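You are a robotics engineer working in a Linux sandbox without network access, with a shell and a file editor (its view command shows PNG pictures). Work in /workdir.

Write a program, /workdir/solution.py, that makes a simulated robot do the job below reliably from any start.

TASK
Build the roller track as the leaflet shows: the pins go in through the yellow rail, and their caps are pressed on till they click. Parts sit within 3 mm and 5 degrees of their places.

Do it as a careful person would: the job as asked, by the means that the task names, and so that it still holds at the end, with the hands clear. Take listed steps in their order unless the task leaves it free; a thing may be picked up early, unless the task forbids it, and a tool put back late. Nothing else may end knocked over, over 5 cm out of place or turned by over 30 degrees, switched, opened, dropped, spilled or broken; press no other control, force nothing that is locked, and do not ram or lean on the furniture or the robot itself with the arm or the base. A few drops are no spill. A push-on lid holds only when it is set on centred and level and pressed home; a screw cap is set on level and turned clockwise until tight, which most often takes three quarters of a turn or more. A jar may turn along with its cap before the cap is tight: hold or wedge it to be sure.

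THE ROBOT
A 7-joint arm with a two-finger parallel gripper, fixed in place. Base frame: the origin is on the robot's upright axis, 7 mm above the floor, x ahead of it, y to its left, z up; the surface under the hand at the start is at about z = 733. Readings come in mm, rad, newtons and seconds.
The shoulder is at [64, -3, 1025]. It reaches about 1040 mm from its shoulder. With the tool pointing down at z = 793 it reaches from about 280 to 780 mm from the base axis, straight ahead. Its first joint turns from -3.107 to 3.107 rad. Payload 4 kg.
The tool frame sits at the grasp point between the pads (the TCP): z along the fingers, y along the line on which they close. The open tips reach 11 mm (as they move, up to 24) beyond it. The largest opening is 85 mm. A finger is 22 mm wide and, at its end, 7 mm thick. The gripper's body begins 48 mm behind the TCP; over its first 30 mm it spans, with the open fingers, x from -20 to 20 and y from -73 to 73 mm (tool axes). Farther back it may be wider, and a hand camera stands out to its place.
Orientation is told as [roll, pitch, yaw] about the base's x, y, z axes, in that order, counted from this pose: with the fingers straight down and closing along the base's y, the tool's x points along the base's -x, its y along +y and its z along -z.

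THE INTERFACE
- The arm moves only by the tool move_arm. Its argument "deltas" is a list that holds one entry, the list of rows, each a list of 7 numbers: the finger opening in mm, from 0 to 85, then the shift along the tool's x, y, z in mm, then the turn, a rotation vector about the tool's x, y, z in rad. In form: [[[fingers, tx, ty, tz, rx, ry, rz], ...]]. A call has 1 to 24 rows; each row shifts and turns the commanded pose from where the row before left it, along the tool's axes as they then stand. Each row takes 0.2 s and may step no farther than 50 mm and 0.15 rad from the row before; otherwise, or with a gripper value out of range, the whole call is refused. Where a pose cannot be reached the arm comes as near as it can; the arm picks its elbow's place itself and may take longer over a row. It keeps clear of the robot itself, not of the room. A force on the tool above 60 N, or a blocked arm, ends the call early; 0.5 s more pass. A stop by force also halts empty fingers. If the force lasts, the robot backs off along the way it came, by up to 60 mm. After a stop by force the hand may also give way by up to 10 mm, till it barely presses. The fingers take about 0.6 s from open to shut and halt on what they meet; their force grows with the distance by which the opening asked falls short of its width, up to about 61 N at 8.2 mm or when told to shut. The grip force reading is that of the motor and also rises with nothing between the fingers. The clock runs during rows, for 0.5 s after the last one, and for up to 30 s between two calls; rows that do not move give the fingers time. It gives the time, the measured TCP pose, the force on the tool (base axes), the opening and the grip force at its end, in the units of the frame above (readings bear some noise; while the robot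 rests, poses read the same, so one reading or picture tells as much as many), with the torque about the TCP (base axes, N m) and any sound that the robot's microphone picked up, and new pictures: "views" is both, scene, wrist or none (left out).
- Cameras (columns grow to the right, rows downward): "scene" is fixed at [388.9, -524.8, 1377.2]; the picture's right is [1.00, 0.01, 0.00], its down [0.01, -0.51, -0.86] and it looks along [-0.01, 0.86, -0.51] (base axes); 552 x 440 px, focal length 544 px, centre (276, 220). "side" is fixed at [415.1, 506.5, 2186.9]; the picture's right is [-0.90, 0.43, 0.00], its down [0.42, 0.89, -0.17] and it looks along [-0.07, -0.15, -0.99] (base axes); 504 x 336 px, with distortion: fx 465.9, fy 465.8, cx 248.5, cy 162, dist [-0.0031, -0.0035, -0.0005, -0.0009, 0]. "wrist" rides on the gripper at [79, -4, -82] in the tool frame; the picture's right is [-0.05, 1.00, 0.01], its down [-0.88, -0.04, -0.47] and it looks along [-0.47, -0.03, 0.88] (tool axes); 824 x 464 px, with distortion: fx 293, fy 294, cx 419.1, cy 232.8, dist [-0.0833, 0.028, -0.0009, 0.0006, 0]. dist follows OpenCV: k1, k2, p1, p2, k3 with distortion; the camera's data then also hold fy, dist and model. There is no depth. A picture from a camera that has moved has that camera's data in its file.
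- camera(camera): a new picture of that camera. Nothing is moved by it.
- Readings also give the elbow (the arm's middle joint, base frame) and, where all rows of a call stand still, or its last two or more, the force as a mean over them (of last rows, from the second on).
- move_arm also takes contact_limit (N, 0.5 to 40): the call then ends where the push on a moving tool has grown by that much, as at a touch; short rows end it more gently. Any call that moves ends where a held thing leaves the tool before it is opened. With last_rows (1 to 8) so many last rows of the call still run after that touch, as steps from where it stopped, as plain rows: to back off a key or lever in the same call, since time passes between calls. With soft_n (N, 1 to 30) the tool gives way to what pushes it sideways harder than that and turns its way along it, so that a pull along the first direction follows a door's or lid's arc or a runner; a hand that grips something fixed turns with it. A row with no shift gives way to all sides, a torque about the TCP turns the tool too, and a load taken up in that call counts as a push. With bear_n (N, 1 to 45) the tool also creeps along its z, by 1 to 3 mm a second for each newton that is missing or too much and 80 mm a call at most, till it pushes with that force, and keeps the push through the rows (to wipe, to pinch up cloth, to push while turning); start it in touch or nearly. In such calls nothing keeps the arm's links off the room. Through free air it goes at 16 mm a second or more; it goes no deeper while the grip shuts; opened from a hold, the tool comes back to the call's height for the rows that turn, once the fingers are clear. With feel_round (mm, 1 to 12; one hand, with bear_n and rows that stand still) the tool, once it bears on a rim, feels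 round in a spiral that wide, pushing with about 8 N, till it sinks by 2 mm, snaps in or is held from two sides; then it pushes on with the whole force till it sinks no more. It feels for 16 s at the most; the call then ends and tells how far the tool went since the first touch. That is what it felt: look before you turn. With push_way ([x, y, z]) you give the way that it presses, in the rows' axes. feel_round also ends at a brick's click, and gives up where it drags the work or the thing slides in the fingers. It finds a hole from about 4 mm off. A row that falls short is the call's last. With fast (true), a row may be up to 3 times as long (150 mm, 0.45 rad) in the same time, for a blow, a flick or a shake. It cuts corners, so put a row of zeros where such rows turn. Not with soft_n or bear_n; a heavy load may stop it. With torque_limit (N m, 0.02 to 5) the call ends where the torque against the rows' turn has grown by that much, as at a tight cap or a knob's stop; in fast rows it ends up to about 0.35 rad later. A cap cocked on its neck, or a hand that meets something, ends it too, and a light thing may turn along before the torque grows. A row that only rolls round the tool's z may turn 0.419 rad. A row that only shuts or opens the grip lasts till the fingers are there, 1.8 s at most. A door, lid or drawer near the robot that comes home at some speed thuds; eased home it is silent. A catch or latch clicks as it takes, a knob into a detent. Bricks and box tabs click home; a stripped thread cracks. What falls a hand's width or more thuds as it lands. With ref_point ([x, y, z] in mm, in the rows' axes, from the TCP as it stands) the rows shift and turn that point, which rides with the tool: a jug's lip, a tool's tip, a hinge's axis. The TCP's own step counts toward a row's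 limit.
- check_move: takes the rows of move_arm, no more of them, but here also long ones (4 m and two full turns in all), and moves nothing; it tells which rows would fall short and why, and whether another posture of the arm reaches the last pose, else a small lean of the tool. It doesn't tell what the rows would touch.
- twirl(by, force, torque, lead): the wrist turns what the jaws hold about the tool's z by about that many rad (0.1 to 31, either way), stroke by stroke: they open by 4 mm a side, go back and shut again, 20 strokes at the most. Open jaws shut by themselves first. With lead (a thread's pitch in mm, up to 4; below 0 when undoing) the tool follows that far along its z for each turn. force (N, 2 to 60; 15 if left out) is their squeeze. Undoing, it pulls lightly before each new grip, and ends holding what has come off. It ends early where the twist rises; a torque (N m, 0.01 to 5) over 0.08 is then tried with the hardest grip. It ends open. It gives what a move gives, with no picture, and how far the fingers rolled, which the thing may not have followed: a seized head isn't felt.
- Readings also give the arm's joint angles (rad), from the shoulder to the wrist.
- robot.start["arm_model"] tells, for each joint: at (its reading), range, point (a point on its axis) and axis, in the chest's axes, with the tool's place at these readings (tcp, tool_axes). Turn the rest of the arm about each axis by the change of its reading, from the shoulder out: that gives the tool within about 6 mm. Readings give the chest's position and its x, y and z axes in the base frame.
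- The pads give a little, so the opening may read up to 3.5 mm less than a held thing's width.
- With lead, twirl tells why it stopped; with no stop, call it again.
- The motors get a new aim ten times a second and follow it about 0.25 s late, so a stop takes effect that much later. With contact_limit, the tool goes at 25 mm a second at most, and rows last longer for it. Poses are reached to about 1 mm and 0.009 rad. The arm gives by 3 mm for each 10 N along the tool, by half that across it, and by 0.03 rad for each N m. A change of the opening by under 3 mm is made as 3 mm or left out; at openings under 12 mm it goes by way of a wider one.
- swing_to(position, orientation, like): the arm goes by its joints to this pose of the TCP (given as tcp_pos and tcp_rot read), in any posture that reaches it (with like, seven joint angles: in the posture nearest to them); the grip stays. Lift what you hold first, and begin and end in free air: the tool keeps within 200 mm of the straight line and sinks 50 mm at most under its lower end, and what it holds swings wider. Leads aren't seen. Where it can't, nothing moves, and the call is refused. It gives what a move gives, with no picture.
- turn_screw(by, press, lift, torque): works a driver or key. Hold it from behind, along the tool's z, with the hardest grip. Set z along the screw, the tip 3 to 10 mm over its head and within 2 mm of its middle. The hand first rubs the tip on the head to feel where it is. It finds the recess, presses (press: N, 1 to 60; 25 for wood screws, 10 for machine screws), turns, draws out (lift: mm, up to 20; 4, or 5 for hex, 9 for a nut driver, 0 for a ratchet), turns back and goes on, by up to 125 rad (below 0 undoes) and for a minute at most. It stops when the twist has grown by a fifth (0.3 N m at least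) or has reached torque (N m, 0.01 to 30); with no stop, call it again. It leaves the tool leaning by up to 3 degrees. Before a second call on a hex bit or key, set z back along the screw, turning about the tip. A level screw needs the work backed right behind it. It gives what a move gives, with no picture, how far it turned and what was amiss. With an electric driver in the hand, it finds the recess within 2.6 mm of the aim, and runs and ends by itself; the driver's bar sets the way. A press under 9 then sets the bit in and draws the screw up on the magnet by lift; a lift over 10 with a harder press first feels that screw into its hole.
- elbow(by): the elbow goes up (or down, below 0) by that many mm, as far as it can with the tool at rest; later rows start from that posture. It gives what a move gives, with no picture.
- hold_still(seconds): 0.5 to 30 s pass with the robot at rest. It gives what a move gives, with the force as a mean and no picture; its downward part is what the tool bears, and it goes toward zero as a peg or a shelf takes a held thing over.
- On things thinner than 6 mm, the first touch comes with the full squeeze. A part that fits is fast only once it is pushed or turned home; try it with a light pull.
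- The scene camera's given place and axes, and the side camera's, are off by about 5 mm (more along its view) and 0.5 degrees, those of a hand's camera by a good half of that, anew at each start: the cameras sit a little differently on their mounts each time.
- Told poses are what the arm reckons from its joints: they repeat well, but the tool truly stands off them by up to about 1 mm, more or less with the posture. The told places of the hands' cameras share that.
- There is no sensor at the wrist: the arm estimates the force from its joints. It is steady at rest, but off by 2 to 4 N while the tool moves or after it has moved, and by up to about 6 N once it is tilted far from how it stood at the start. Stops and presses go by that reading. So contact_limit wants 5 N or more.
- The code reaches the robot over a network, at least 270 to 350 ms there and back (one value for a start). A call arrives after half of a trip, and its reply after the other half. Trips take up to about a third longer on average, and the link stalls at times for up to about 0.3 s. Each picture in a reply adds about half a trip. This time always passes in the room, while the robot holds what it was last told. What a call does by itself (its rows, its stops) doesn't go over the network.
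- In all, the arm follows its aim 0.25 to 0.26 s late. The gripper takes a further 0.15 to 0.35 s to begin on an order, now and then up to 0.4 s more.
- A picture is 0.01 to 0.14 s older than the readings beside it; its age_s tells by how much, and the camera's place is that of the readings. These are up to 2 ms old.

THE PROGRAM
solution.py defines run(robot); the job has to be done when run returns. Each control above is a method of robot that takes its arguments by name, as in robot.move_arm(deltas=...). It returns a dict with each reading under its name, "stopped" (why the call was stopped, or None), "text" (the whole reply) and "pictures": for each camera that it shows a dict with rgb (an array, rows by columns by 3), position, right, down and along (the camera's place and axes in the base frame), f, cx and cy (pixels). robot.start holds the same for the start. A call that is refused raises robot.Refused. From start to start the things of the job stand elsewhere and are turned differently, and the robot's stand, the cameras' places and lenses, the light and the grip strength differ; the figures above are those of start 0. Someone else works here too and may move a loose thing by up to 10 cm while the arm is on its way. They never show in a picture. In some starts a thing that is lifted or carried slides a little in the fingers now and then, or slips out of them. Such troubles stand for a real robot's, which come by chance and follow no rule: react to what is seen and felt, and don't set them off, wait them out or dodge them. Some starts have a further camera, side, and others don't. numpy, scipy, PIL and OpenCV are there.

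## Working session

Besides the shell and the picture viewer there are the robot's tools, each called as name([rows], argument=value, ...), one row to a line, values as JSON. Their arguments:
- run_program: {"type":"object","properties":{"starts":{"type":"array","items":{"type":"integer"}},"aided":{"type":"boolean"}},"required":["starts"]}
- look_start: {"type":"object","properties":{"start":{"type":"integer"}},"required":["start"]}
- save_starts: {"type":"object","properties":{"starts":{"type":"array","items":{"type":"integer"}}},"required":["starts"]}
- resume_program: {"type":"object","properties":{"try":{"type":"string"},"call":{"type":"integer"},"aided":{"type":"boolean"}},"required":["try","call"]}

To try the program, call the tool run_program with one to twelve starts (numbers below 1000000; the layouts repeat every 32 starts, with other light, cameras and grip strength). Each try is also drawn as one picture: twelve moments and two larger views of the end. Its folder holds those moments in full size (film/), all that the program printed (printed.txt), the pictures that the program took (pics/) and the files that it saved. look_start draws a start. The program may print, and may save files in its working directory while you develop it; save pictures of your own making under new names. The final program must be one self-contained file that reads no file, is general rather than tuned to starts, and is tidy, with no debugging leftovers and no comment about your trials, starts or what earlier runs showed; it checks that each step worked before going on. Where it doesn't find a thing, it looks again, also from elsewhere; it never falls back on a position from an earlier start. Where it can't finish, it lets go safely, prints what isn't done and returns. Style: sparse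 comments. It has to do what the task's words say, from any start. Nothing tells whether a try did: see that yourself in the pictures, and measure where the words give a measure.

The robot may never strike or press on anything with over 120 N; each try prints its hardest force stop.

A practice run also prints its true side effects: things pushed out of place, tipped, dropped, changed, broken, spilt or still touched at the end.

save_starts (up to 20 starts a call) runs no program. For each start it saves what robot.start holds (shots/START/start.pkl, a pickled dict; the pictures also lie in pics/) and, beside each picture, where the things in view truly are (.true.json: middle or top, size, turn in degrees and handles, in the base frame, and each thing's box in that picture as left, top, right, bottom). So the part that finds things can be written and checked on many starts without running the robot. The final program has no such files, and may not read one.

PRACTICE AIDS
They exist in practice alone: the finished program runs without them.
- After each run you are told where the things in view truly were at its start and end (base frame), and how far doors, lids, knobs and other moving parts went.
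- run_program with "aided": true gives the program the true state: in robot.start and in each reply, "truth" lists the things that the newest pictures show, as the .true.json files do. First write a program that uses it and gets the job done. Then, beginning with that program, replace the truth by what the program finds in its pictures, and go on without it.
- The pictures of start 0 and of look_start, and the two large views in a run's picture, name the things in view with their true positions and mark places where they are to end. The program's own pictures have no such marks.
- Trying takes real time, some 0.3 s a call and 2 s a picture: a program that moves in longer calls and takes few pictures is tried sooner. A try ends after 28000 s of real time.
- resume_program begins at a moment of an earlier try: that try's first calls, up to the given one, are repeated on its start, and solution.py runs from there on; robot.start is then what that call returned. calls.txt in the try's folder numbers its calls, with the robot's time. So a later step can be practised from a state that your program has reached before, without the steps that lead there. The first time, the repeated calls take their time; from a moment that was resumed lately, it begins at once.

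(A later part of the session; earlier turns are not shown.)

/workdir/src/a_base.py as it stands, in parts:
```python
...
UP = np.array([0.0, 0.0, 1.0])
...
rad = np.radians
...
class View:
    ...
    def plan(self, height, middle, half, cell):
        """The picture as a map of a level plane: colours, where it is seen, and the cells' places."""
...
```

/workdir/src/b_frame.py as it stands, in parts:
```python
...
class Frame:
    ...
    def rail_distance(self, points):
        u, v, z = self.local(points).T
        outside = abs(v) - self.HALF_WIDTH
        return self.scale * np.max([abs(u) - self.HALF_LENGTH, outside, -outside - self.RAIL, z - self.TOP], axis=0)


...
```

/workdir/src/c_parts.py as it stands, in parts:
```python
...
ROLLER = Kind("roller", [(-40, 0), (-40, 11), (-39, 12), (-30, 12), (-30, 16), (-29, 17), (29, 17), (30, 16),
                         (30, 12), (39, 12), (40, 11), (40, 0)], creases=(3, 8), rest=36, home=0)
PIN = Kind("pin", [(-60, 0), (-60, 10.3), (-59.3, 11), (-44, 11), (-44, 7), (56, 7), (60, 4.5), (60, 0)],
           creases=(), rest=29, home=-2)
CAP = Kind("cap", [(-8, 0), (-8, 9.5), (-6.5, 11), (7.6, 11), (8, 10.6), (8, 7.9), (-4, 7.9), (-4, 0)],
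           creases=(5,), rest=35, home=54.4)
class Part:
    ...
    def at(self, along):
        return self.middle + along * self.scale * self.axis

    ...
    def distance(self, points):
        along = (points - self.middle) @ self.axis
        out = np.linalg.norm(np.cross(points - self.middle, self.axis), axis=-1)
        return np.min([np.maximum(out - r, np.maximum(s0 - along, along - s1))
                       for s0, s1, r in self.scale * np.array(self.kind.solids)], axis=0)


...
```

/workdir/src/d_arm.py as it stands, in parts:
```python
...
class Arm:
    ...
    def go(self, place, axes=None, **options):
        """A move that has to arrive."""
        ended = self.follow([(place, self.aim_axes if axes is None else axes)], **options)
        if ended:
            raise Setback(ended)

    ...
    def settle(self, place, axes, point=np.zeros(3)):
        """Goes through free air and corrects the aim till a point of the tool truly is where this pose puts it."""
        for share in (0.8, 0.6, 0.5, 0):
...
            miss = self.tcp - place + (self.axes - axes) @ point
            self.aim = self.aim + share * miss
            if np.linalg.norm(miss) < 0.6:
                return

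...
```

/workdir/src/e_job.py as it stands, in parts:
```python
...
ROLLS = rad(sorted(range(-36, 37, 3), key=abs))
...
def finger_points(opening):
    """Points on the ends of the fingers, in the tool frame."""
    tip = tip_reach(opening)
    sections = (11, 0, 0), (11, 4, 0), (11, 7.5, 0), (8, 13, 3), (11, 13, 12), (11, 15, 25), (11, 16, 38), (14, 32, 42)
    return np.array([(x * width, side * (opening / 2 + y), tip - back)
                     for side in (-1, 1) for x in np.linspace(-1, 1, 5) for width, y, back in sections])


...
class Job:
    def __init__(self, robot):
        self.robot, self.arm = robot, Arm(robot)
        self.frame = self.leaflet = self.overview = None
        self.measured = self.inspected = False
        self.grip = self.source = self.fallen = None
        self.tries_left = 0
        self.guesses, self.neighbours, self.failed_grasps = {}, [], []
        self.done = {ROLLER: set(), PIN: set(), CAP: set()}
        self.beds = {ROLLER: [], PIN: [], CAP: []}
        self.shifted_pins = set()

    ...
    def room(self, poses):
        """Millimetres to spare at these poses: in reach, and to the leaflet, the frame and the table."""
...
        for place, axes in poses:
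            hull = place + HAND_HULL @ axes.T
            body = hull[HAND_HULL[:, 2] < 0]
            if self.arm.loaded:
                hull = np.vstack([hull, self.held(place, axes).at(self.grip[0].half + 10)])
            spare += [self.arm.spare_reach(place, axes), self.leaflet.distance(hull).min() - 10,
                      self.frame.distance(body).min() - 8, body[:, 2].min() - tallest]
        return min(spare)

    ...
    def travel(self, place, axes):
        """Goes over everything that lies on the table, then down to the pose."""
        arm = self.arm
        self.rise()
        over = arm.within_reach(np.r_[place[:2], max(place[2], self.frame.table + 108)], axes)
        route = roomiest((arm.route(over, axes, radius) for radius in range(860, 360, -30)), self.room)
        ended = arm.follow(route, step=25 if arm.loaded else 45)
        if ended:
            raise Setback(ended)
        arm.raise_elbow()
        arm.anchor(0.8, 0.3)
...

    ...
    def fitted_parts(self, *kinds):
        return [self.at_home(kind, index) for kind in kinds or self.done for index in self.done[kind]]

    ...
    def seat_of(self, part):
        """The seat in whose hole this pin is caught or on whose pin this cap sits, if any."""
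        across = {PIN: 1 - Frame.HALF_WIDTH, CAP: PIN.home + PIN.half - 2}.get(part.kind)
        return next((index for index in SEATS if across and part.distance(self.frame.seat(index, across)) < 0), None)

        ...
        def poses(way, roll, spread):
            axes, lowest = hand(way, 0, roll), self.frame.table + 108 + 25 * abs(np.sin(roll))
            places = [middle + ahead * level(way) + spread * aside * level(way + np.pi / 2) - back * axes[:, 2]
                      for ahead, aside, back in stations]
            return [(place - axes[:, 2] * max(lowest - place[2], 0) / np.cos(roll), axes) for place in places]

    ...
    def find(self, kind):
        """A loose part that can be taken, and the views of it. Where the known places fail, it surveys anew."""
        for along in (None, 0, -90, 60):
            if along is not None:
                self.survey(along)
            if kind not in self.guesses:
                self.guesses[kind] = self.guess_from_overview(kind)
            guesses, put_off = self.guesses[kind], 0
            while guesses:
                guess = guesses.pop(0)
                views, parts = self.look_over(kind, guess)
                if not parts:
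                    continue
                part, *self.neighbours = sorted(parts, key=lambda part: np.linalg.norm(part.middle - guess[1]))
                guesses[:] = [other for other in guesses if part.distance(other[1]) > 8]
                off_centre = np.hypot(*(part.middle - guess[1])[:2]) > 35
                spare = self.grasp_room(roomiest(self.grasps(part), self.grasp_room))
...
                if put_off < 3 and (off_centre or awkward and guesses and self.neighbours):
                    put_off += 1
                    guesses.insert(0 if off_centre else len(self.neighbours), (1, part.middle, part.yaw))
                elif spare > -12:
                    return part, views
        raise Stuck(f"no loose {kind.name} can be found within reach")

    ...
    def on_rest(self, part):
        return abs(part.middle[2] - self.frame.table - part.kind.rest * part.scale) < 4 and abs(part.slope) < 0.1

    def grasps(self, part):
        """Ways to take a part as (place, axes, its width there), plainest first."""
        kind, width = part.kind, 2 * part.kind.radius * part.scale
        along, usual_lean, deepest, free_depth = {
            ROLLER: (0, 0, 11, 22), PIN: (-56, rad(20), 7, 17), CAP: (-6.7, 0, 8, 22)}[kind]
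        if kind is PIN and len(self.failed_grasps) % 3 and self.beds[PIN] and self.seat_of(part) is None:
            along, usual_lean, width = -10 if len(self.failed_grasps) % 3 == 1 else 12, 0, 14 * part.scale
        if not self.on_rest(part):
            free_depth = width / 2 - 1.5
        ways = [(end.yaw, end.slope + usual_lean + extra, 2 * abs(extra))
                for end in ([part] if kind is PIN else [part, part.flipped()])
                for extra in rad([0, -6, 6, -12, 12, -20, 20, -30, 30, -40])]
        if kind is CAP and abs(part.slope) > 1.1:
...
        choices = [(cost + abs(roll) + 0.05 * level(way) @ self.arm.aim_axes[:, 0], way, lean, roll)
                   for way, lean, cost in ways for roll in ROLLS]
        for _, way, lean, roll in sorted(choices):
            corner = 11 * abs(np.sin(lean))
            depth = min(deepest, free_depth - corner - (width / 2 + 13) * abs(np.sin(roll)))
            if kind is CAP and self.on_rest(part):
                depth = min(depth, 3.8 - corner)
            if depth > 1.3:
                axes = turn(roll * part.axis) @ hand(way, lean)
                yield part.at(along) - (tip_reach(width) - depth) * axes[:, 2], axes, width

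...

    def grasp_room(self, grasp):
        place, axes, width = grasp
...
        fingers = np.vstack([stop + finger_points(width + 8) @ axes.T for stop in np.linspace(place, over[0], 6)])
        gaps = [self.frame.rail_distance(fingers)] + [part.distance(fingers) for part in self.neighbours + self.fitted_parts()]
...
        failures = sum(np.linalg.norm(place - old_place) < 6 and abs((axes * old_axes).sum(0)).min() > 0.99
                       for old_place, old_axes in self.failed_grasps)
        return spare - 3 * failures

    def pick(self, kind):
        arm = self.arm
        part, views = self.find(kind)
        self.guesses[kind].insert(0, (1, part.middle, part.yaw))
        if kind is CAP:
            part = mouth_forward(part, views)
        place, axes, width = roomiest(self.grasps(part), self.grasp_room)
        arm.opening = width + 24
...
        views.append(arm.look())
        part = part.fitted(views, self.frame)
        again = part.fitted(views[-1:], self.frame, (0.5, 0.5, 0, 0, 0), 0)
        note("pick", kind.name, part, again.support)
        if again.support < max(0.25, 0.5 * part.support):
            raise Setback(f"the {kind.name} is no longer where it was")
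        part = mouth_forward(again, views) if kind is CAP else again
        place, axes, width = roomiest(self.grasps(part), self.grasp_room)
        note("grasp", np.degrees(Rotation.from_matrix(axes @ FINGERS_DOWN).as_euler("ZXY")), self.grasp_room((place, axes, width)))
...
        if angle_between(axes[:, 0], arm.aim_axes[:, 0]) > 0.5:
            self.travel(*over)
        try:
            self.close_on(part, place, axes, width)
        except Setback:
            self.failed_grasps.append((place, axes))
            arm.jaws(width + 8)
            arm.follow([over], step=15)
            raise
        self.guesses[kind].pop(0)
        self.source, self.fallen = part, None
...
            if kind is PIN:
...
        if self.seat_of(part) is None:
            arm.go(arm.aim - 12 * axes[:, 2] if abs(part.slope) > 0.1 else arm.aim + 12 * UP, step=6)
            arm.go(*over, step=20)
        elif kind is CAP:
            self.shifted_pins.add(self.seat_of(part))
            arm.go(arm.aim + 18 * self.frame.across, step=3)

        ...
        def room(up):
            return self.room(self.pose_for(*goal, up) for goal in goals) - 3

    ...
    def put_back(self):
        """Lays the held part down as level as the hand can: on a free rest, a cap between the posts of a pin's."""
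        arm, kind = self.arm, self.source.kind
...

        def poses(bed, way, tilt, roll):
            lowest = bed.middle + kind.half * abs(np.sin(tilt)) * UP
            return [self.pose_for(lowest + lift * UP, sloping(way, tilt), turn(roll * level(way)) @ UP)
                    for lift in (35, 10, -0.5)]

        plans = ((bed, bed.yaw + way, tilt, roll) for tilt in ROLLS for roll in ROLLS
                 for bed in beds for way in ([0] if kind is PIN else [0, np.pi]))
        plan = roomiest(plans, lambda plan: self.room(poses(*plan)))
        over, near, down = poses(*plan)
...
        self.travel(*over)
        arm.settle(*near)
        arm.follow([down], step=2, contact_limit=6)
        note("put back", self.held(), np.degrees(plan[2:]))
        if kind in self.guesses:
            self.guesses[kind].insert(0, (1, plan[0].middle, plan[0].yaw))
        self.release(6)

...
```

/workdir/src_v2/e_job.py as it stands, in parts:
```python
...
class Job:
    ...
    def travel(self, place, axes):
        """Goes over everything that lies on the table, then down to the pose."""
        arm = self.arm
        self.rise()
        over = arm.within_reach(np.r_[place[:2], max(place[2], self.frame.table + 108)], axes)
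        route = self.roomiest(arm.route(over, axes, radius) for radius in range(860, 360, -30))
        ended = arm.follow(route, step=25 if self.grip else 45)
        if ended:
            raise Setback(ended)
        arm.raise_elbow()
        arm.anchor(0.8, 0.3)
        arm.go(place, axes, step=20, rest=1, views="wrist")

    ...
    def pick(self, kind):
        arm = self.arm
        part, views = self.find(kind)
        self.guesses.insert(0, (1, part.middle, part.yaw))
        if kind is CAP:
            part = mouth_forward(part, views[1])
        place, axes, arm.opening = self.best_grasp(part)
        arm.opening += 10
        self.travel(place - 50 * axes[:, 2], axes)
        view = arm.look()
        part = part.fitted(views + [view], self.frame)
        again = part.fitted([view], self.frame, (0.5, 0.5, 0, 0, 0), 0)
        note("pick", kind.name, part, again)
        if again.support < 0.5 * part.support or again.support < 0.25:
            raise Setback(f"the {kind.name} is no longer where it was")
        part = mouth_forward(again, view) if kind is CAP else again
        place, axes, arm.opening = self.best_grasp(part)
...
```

View /workdir/v/a.png

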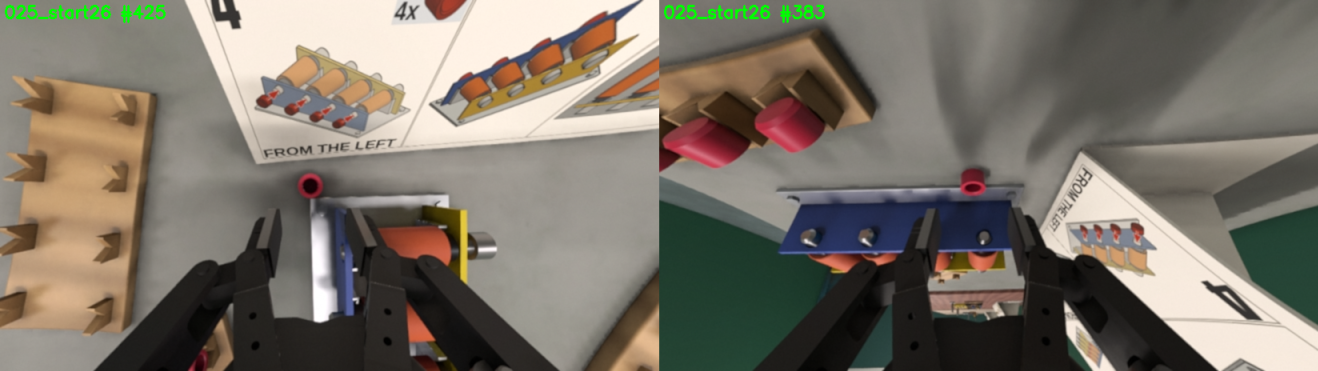

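```bash
cd /workdir && cat > ed.py <<'E'
class Ed:
    def __init__(s,f): s.f='/workdir/src/'+f if '/' not in f else f; s.s=open(s.f).read()
    def rep(s,a,b,n=1):
        assert s.s.count(a)==n,(s.s.count(a),a); s.s=s.s.replace(a,b)
    def between(s,a,b,new):
        i=s.s.index(a); j=s.s.index(b,i); s.s=s.s[:i]+new+s.s[j:]
    def __enter__(s): return s
    def __exit__(s,t,*a):
        if t is None: open(s.f,'w').write(s.s)
E
python3 - <<'E'
from ed import Ed
with Ed('e_job.py') as e:
    e.rep('''        spare = []
        for place, axes in poses:''','''        spare, tallest = [], self.frame.table + (47 if len(self.done[ROLLER]) == 4 else 55)
        for place, axes in poses:''')
    e.rep("body[:, 2].min() - self.frame.table - 55]","body[:, 2].min() - tallest]")
    e.rep('''        arm.go(place, axes, step=20, rest=1, views="wrist")''','''        guard = {"contact_limit": 15} if place[2] < over[2] - 5 else {}
        arm.go(place, axes, step=20, rest=1, views="wrist", **guard)''')
    e.rep("awkward = spare < 0 or not self.on_rest(part) and self.seat_of(part) is None","awkward = spare < 0 or kind is PIN and not self.on_rest(part) and self.seat_of(part) is None")
    e.rep('''            along, free_depth = 0, CAP.half * part.scale - 0.7
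            ways = [(self.frame.yaw + way, lean, 0) for way in rad(np.arange(0, 360, 30)) for lean in rad([28, -28])]''',
'''            along, free_depth = 6 * np.sign(part.slope), 14.5 * part.scale
            ways = [(self.frame.yaw + way, lean, -2 * abs(lean + 0.1))
                    for way in rad(np.arange(0, 360, 30)) for lean in rad([-48, -43, -38, -30, -20, 36, 31, 26, 18, 8])]''')
    e.between('    def grasp_room(self','        failures = sum','''    def hover(self, place, axes):
        """The pose from which the fingers go straight to a grasp, with their tips above the track."""
        return place - max(50, (self.frame.table + 68 - place[2]) / -axes[2, 2] + 24) * axes[:, 2], axes

    def grasp_room(self, grasp):
        place, axes, width = grasp
        over = self.hover(place, axes)
        fingers = np.vstack([spot + finger_points(width + 8) @ axes.T for spot in np.linspace(place, over[0], 6)])
        gaps = [self.frame.rail_distance(fingers)] + [part.distance(fingers) for part in self.neighbours + self.fitted_parts()]
        spare = min(self.room([(place, axes), over]), np.min(gaps) - 1, 0)
''')
    e.rep("for spot in np.linspace(place, over[0], 6)])","for stop in np.linspace(place, over[0], 6)])"); e.rep("np.vstack([spot + finger","np.vstack([stop + finger")
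    e.rep("self.travel(place - 50 * axes[:, 2], axes)","self.travel(*self.hover(place, axes))")
    e.rep("over, arm.opening = (place - 50 * axes[:, 2], axes), width + 8","over, arm.opening = self.hover(place, axes), width + 8")
    e.rep('''        if self.on_rest(part):
            self.free_rests[kind].insert(0, part)
''','''        if self.on_rest(part) and kind is not CAP:
            self.beds[kind].insert(0, part)
            if kind is PIN:
                self.beds[CAP].append(Part(CAP, part.at(5) - 6 * UP, np.cross(UP, part.axis), part.scale))
''')
    e.between('''        arm, kind = self.arm, self.source.kind
        beds''','        def poses(bed','''        arm, kind = self.arm, self.source.kind
        beds = self.beds[kind] or [self.source]

''')
    e.rep('''for tilt in rad([0, 7, -7, 14, -14, 21, -21, 28, -28]) for roll in ROLLS
                 for bed in beds or [self.source] for way''','''for tilt in ROLLS for roll in ROLLS
                 for bed in beds for way''')
    e.rep("        self.free_rests[kind] = [rest for rest in self.free_rests[kind] if rest is not plan[0]]\n","")
    e.rep("        over, near, down = poses(*plan)\n","        over, near, down = poses(*plan)\n        beds.sort(key=lambda bed: bed is plan[0])\n")
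    e.rep("self.free_rests = {","self.beds = {"); e.rep("self.free_rests[PIN]","self.beds[PIN]")
with Ed('d_arm.py') as e:
    e.rep('''        for share in (0.8, 0.6, 0.5, 0):
            self.go(place, axes, step=12, rest=1)''','''        for share in (0.8, 0.6, 0.5, 0):
            self.go(place, axes, step=12, rest=1, contact_limit=15)''')
E
grep -n "free_rests" src/*.py; python3 build.py logger.py
```

```text
(no output)
```

run_program(starts=[26,14], aided=true)

```text
start 26: the program ran to its end; ended at 758 s after 386 calls; force stops 0; side effects: none; picture: runs/026_start26/film.png
truly, at the start (base frame, mm): roller middle [379.0, 448.0, 776.0], turned 28.0 degrees; axle pin middle [639.0, -46.0, 769.0], turned -99.0 degrees; roller middle [428.0, 482.0, 776.0], turned -139.0 degrees; axle pin middle [691.0, -55.0, 769.0], turned 32.0 degrees; roller middle [478.0, 517.0, 776.0], turned 35.0 degrees; axle pin middle [739.0, -33.0, 769.0], turned -93.0 degrees; roller middle [527.0, 551.0, 776.0], turned -139.0 degrees; axle pin middle [789.0, -26.0, 769.0], turned -66.0 degrees; axle cap middle [348.0, 211.0, 775.0], turned 146.0 degrees; axle cap middle [376.0, 251.0, 775.0], turned 146.0 degrees; axle cap middle [403.0, 291.0, 775.0], turned 146.0 degrees; axle cap middle [431.0, 331.0, 775.0], turned 146.0 degrees; pin board middle [713.0, -28.0, 753.0], turned -82.0 degrees; cap board middle [390.0, 271.0, 755.0], turned -34.0 degrees; leaflet middle [795.0, 341.0, 866.0], turned -43.0 degrees
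truly, at the end (base frame, mm): roller middle [616.0, 274.0, 785.0], turned 43.0 degrees; axle pin middle [618.0, 272.0, 785.0], turned 43.0 degrees; roller middle [576.0, 237.0, 785.0], turned 43.0 degrees; axle pin middle [578.0, 235.0, 785.0], turned 43.0 degrees; roller middle [537.0, 199.0, 785.0], turned 43.0 degrees; axle pin middle [539.0, 197.0, 785.0], turned 43.0 degrees; roller middle [497.0, 162.0, 785.0], turned 43.0 degrees; axle pin middle [499.0, 160.0, 785.0], turned 43.0 degrees; axle cap middle [580.0, 312.0, 785.0], turned 43.0 degrees; axle cap middle [540.0, 275.0, 785.0], turned 44.0 degrees; axle cap middle [501.0, 237.0, 785.0], turned 44.0 degrees; axle cap middle [461.0, 200.0, 785.0], turned 43.0 degrees; cap board middle [389.0, 270.0, 755.0], turned -34.0 degrees; leaflet middle [795.0, 341.0, 866.0], turned -43.0 degrees; roller board middle [453.0, 500.0, 755.0], turned -55.0 degrees; pin board middle [713.0, -28.0, 753.0], turned -82.0 degrees
The track is built: four rollers, four pins, and four caps that clicked.
calls 387 pics 95 time 757.7 cpu 34

start 14: the program ran to its end; ended at 782 s after 394 calls; force stops 0; side effects: none; picture: runs/026_start14/film.png
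truly, at the start (base frame, mm): roller middle [679.0, 156.0, 768.0], turned -23.0 degrees; axle pin middle [259.0, 508.0, 761.0], turned -137.0 degrees; roller middle [704.0, 210.0, 768.0], turned -115.0 degrees; axle pin middle [303.0, 530.0, 761.0], turned -138.0 degrees; roller middle [729.0, 264.0, 768.0], turned 65.0 degrees; axle pin middle [358.0, 532.0, 761.0], turned -32.0 degrees; roller middle [754.0, 317.0, 768.0], turned -115.0 degrees; axle pin middle [392.0, 576.0, 761.0], turned 10.0 degrees; axle cap middle [402.0, 437.0, 767.0], turned 128.0 degrees; axle cap middle [442.0, 468.0, 767.0], turned 129.0 degrees; axle cap middle [482.0, 499.0, 767.0], turned 153.0 degrees; axle cap middle [522.0, 531.0, 767.0], turned 127.0 degrees
truly, at the end (base frame, mm): roller middle [615.0, 374.0, 776.0], turned 43.0 degrees; axle pin middle [617.0, 372.0, 777.0], turned 43.0 degrees; roller middle [576.0, 338.0, 776.0], turned 43.0 degrees; axle pin middle [578.0, 336.0, 777.0], turned 43.0 degrees; roller middle [537.0, 302.0, 776.0], turned 43.0 degrees; axle pin middle [539.0, 300.0, 777.0], turned 43.0 degrees; roller middle [498.0, 265.0, 776.0], turned 43.0 degrees; axle pin middle [500.0, 263.0, 777.0], turned 43.0 degrees; axle cap middle [580.0, 412.0, 777.0], turned -138.0 degrees; axle cap middle [541.0, 375.0, 777.0], turned -137.0 degrees; axle cap middle [502.0, 339.0, 777.0], turned -137.0 degrees; axle cap middle [463.0, 303.0, 777.0], turned -138.0 degrees; cap board middle [462.0, 483.0, 747.0], turned -52.0 degrees; roller board middle [718.0, 238.0, 747.0], turned -24.0 degrees; pin board middle [322.0, 549.0, 745.0], turned -62.0 degrees; leaflet middle [748.0, 615.0, 868.0], turned -38.0 degrees
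The track is built: four rollers, four pins, and four caps that clicked.
calls 395 pics 95 time 781.4 cpu 45
```

```bash
cd /workdir; grep -h "round\|SETBACK\|hold cap" runs/026*/notes.txt | cut -c1-130; echo; grep -h "hold pin\|pin in" runs/025_start15/notes.txt runs/025_start44/notes.txt | cut -c1-130
```

```text
#273 hold cap [0.02 -0.45 0.17] 0.13 <568,424,801.2 y313 s0 @0.85 err[0.73 -0.04 0.24]> 20.70
#283 round 11.00 now [0.46 -1.9 0.36] gap 2.85 [-22.6 -0.39 6.2] 20.70 
#284 round 11.82 now [0.49 -3.8 0.99] gap 0.85 [-23.1 -1.7 6.0] 20.70 
#285 round 12.64 now [0.42 -4.6 0.98] gap -0.02 [-25.5 1.3 6.4] 20.70 SNAP
#307 hold cap [-0.08 -0.03 0.89] -0.04 <529,388,801.2 y313 s-0 @0.81 err[1.1 -0.25 0.21]> 20.70
#315 round 11.00 now [0.63 -2.0 0.53] gap 3.02 [-20.2 -1.6 5.4] 20.70 
#316 round 11.82 now [0.58 -3.6 0.50] gap 1.34 [-23.0 0.44 4.4] 20.70 
#317 round 12.64 now [0.50 -4.6 0.58] gap 0.25 [-23.2 2.2 2.4] 21.20 SNAP
#338 hold cap [-0.09 -0.16 0.07] 0.01 <489,353,800.6 y313 s0 @0.68 err[0.66 0.06 -0.41]> 20.70
#348 round 11.00 now [0.64 -2.4 0.07] gap 2.62 [-20.1 -1.6 5.9] 20.70 
#349 round 11.82 now [0.81 -4.1 0.43] gap 0.75 [-20.1 -0.92 6.4] 20.70 
#350 round 12.64 now [0.60 -5.0 -0.26] gap -0.17 [-22.0 0.35 4.1] 20.70 SNAP
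#374 hold cap [0.30 0.03 -0.02] 0.08 <450,317,800.1 y313 s-0 @0.78 err[-0.32 0.66 -0.86]> 20.70
#382 round 11.00 now [0.52 -2.5 0.24] gap 1.62 [-19.3 -0.67 5.2] 20.70 
#383 round 11.82 now [0.69 -3.4 0.30] gap 0.57 [-20.7 1.7 4.1] 20.70 SNAP
#274 hold cap [-0.26 -0.01 0.73] -0.15 <568,325,810.5 y313 s-0 @0.70 err[1.1 0.11 0.52]> 21.20
#282 round 11.00 now [0.44 -2.3 0.70] gap 2.58 [-19.4 1.6 6.7] 21.20 
#283 round 11.82 now [0.81 -4.1 0.93] gap 0.72 [-22.7 3.8 6.9] 21.20 
#284 round 12.64 now [0.42 -4.5 0.51] gap 0.24 [-27.0 4.3 6.7] 21.20 SNAP
#305 hold cap [-0.14 0.22 -0.06] -0.09 <528,288,809.4 y313 s-0 @0.85 err[1.1 -0.36 -0.58]> 21.20
#313 round 11.00 now [0.82 -2.3 0.56] gap 2.77 [-18.0 1.2 7.8] 21.20 
#314 round 11.82 now [0.79 -4.0 0.66] gap 1.02 [-23.3 3.3 9.0] 21.20 
#315 round 12.64 now [0.43 -4.9 0.64] gap 0.02 [-22.5 1.1 6.5] 21.20 SNAP
#336 hold cap [-0.14 -0.04 0.61] 1.80 <488,252,809.9 y313 s2 @0.73 err[0.38 -0.22 0.91]> 21.20
#343 round 11.00 now [0.76 -1.8 0.40] gap 3.32 [-17.5 2.8 6.4] 21.20 
#344 round 11.82 now [1.1 -3.7 0.43] gap 1.37 [-20.5 3.0 7.9] 21.20 
#345 round 12.64 now [0.85 -4.8 0.21] gap 0.17 [-21.3 3.6 7.6] 21.60 SNAP
#366 hold cap [-0.07 0.05 0.00] -0.07 <449,214,808.8 y313 s0 @0.84 err[1.7 -0.06 -0.17]> 21.20
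#373 round 11.00 now [1.0 -2.7 0.72] gap 1.42 [-17.0 4.1 7.6] 21.20 
#374 round 11.82 now [0.64 -4.3 0.60] gap -0.15 [-21.3 2.0 7.3] 21.20 
#375 round 12.64 now [0.56 -4.7 0.55] gap -0.60 [-22.2 3.4 7.0] 21.20 SNAP

#151 hold pin [0.23 -0.18 0.34] 0.46 <583,304,798.9 y136 s-3 @0.64 err[0.29 0.37 -0.15]> 20.80
#155 pin in 13.85 (0 0) [-0.19 -1.7 -2.0]
#156 pin in 99.38 () [2.4 1.4 -5.8]
#183 hold pin [0.13 0.13 0.43] 0.41 <545,265,799.4 y137 s-4 @0.66 err[0.47 -0.32 0.38]> 20.80
#185 pin in 13.61 (0 0) [-1.9 -0.94 -2.0]
#186 pin in 99.45 () [0.68 1.5 -2.8]
#219 hold pin [0.23 -0.06 0.26] 0.28 <508,226,799.6 y136 s-4 @0.66 err[-0.18 -0.09 -0.42]> 20.80
#222 pin in 14.28 (0 0) [-0.06 0.21 -1.2]
#223 pin in 98.64 () [3.6 -1.3 -1.7]
#278 hold pin [1.1 0.13 2.7] 2.91 <501,220,801.0 y136 s-1 @0.78 err[-0.24 -0.18 0.02]> 20.80
#280 pin in 14.84 (0 0) [-2.4 1.1 -1.1]
#281 pin in 99.53 () [-4.0 0.47 -1.2]
#143 hold pin [-0.04 0.24 0.29] 0.19 <569,238,795.6 y130 s-4 @0.80 err[1.3 0.36 0.58]> 21.30
#148 pin in 14.11 (0 0) [-0.80 -0.63 -0.50]
#149 pin in 99.84 () [1.2 -0.61 1.3]
#177 hold pin [-0.01 -0.03 -0.36] -0.38 <528,203,795.2 y130 s-4 @0.76 err[0.46 -0.08 1.2]> 21.30
#179 pin in 13.44 (0 0) [-0.16 0.27 -0.90]
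#212 pin in 29.07 () [-0.60 -1.3 2.3]
#213 pin in 99.47 () [0.76 -3.1 2.8]
#242 hold pin [0.38 -0.13 0.12] 0.16 <487,169,795.8 y130 s-4 @0.79 err[1.2 -0.19 0.80]> 21.30
#247 pin in 14.43 (0 0) [-1.3 -0.04 -2.3]
#248 pin in 99.39 () [1.7 -1.7 -2.8]
#278 hold pin [0.12 0.03 0.24] 0.23 <479,163,794.5 y130 s-4 @0.79 err[1.1 0.21 0.53]> 21.30
#283 pin in 13.19 (0 0) [-2.0 0.48 -0.30]
#284 pin in 99.41 () [2.3 -0.88 -3.3]
```

```bash
cd /workdir && cp -r src src_v4 && ls && wc -l src/*.py && cat build.py && cat dropper.py && cat logger.py
```

```text
aimerr.py
body.py
build.py
cal.pkl
camlib.py
common0.py
dev.py
dropper.py
ed.py
holds.py
joints.py
lib0.py
logger.py
mont.py
o1.txt
paths.py
pics
pv.py
resume.py
runs
shots
show.py
solution.py
spot.pkl
src
src_v1
src_v2
src_v4
start0
state.py
summ.py
t1.py
t10.py
t11.py
t12.py
t13.py
t14.py
t15.py
t16.py
t2.py
t3.py
t4.py
t5.py
t6.py
t7.py
t8.py
t9.py
v
widths.py
x1.py
x2.py
x3.py
  217 src/a_base.py
  145 src/b_frame.py
  233 src/c_parts.py
   50 src/c_tall.py
  162 src/d_arm.py
  689 src/e_job.py
 1496 total
import glob,sys
src=''.join(open(f).read() for f in sorted(glob.glob('/workdir/src/*.py')))
for f in sys.argv[1:]: src+='\n\n'+open(f).read()
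open('/workdir/solution.py','w').write(src); compile(src,'s','exec')
# dev only: opens the fingers now and then to practise recovery
_rng=None; _plan={'left':None,'n':0}
_get=Logged.__getattr__
DROP_P=0.4
def _getattr(s,n):
    f=_get(s,n)
    if n!='move_arm': return f
    def g(**k):
        global _rng
        import sys
        if _rng is None: _rng=np.random.default_rng(int(abs(s.start['tcp_pos'][0])*10+abs(s.start['tcp_pos'][2])*1000))
        arm=sys._getframe(1).f_locals['self']
        names=[fr.name for fr in traceback.extract_stack()]
        if not arm.loaded: _plan['left']=None; return f(**k)
        rows=[list(r) for r in k['deltas'][0]]
        if _plan['left'] is None: _plan['left']=int(_rng.integers(3,48 if arm.width<25 else 32)) if _rng.random()<DROP_P else 10**6
        j=_plan['left']; _plan['left']-=len(rows)
        if j>=len(rows) or j<0 or 'press_all_round' in names: return f(**k)
        w=rows[0][0]; rows=rows[:j+2]+[[w,0,0,0,0,0,0]]*2
        rows=rows[:j]+[[arm.width+9]+r[1:] for r in rows[j:]]
        k=dict(k,deltas=[rows[:24]]); k.pop('views',None); f(**k)
        f(deltas=[[[arm.width+9,0,0,0,0,0,0]]*2])
        L=f(deltas=[[[arm.width+9,0,0,0,0,0,0]]],views='both')
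        note('DROP',[x for x in names if x in('pick','lay_roller','insert_pin','press_cap','travel','settle','push_to','put_back')],np.array(L['tcp_pos']))
        return dict(L,stopped='the held thing left the tool')
    return g
Logged.__getattr__=_getattr
import pickle, traceback, time as _time
np.set_printoptions(suppress=True,precision=2,linewidth=200)
KN={'mean force','time','tcp_pos','tcp_rot','contact_force','torque','gripper_width','gripper_force','stopped','text','pictures','joint angles','elbow','chest position','chest axes','truth',"joints allow a turn about the tool's z of",'stops so far','_call','_tag'}
class Logged:
    def __init__(s,r): s.r=r; s.log=[r.start]; s.start=r.start; s.Refused=r.Refused
    def __getattr__(s,n):
        def f(**k):
            L=getattr(s.r,n)(**k)
            L['_call']=(n,k); L['_tag']='>'.join(fr.name for fr in traceback.extract_stack()[:-1] if fr.filename.endswith('solution.py') and fr.name not in('run','follow','<module>','build','take_step','fit_one','fit_held','g'))
            s.log.append(L)
            x={a:b for a,b in L.items() if a not in KN and (a,b)!=('heard','snap') and not a.startswith('stopped')}
            if x or L.get('stopped'): note('  !!',L['_tag'],str(L.get('stopped'))[:60],str(x)[:200] if x else '')
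            return L
        return f
def _truth(part):
    for l in LOG[::-1][:6]:
        T=[np.array(t['centre']) for t in l.get('truth') or [] if t['name'].endswith(part.kind.name)]
        if T:
            e=min((part.middle-c for c in T),key=np.linalg.norm)
            if np.linalg.norm(e)<25: return ' err'+_f(turn(-part.yaw*UP)@e)
    return ''
def _f(a):
    if isinstance(a,Part): return '<%.0f,%.0f,%.1f y%.0f s%.0f @%.2f%s>'%(*a.middle,np.degrees(a.yaw)%360,np.degrees(a.slope),a.support,_truth(a))
    if isinstance(a,(float,np.floating)): return '%.2f'%a
    if isinstance(a,np.ndarray): return '['+' '.join(('%.2f' if abs(x)<1 else '%.1f')%x for x in a.ravel())+']'
    if isinstance(a,(list,tuple)): return '('+' '.join(map(_f,a))+')'
    return str(a)
def note(*a):
    open('notes.txt','a').write('#%d '%(len(LOG)-1)+' '.join(map(_f,a))+'\n')
_run=run
def run(robot):
    global LOG
    r=Logged(robot); LOG=r.log
    try: _run(r)
    finally:
        print('calls',len(r.log),'pics',sum(len(l.get('pictures') or {}) for l in r.log),'time',r.log[-1].get('time'),'cpu',round(_time.process_time()))
        pickle.dump(r.log,open('log.pkl','wb'))
```

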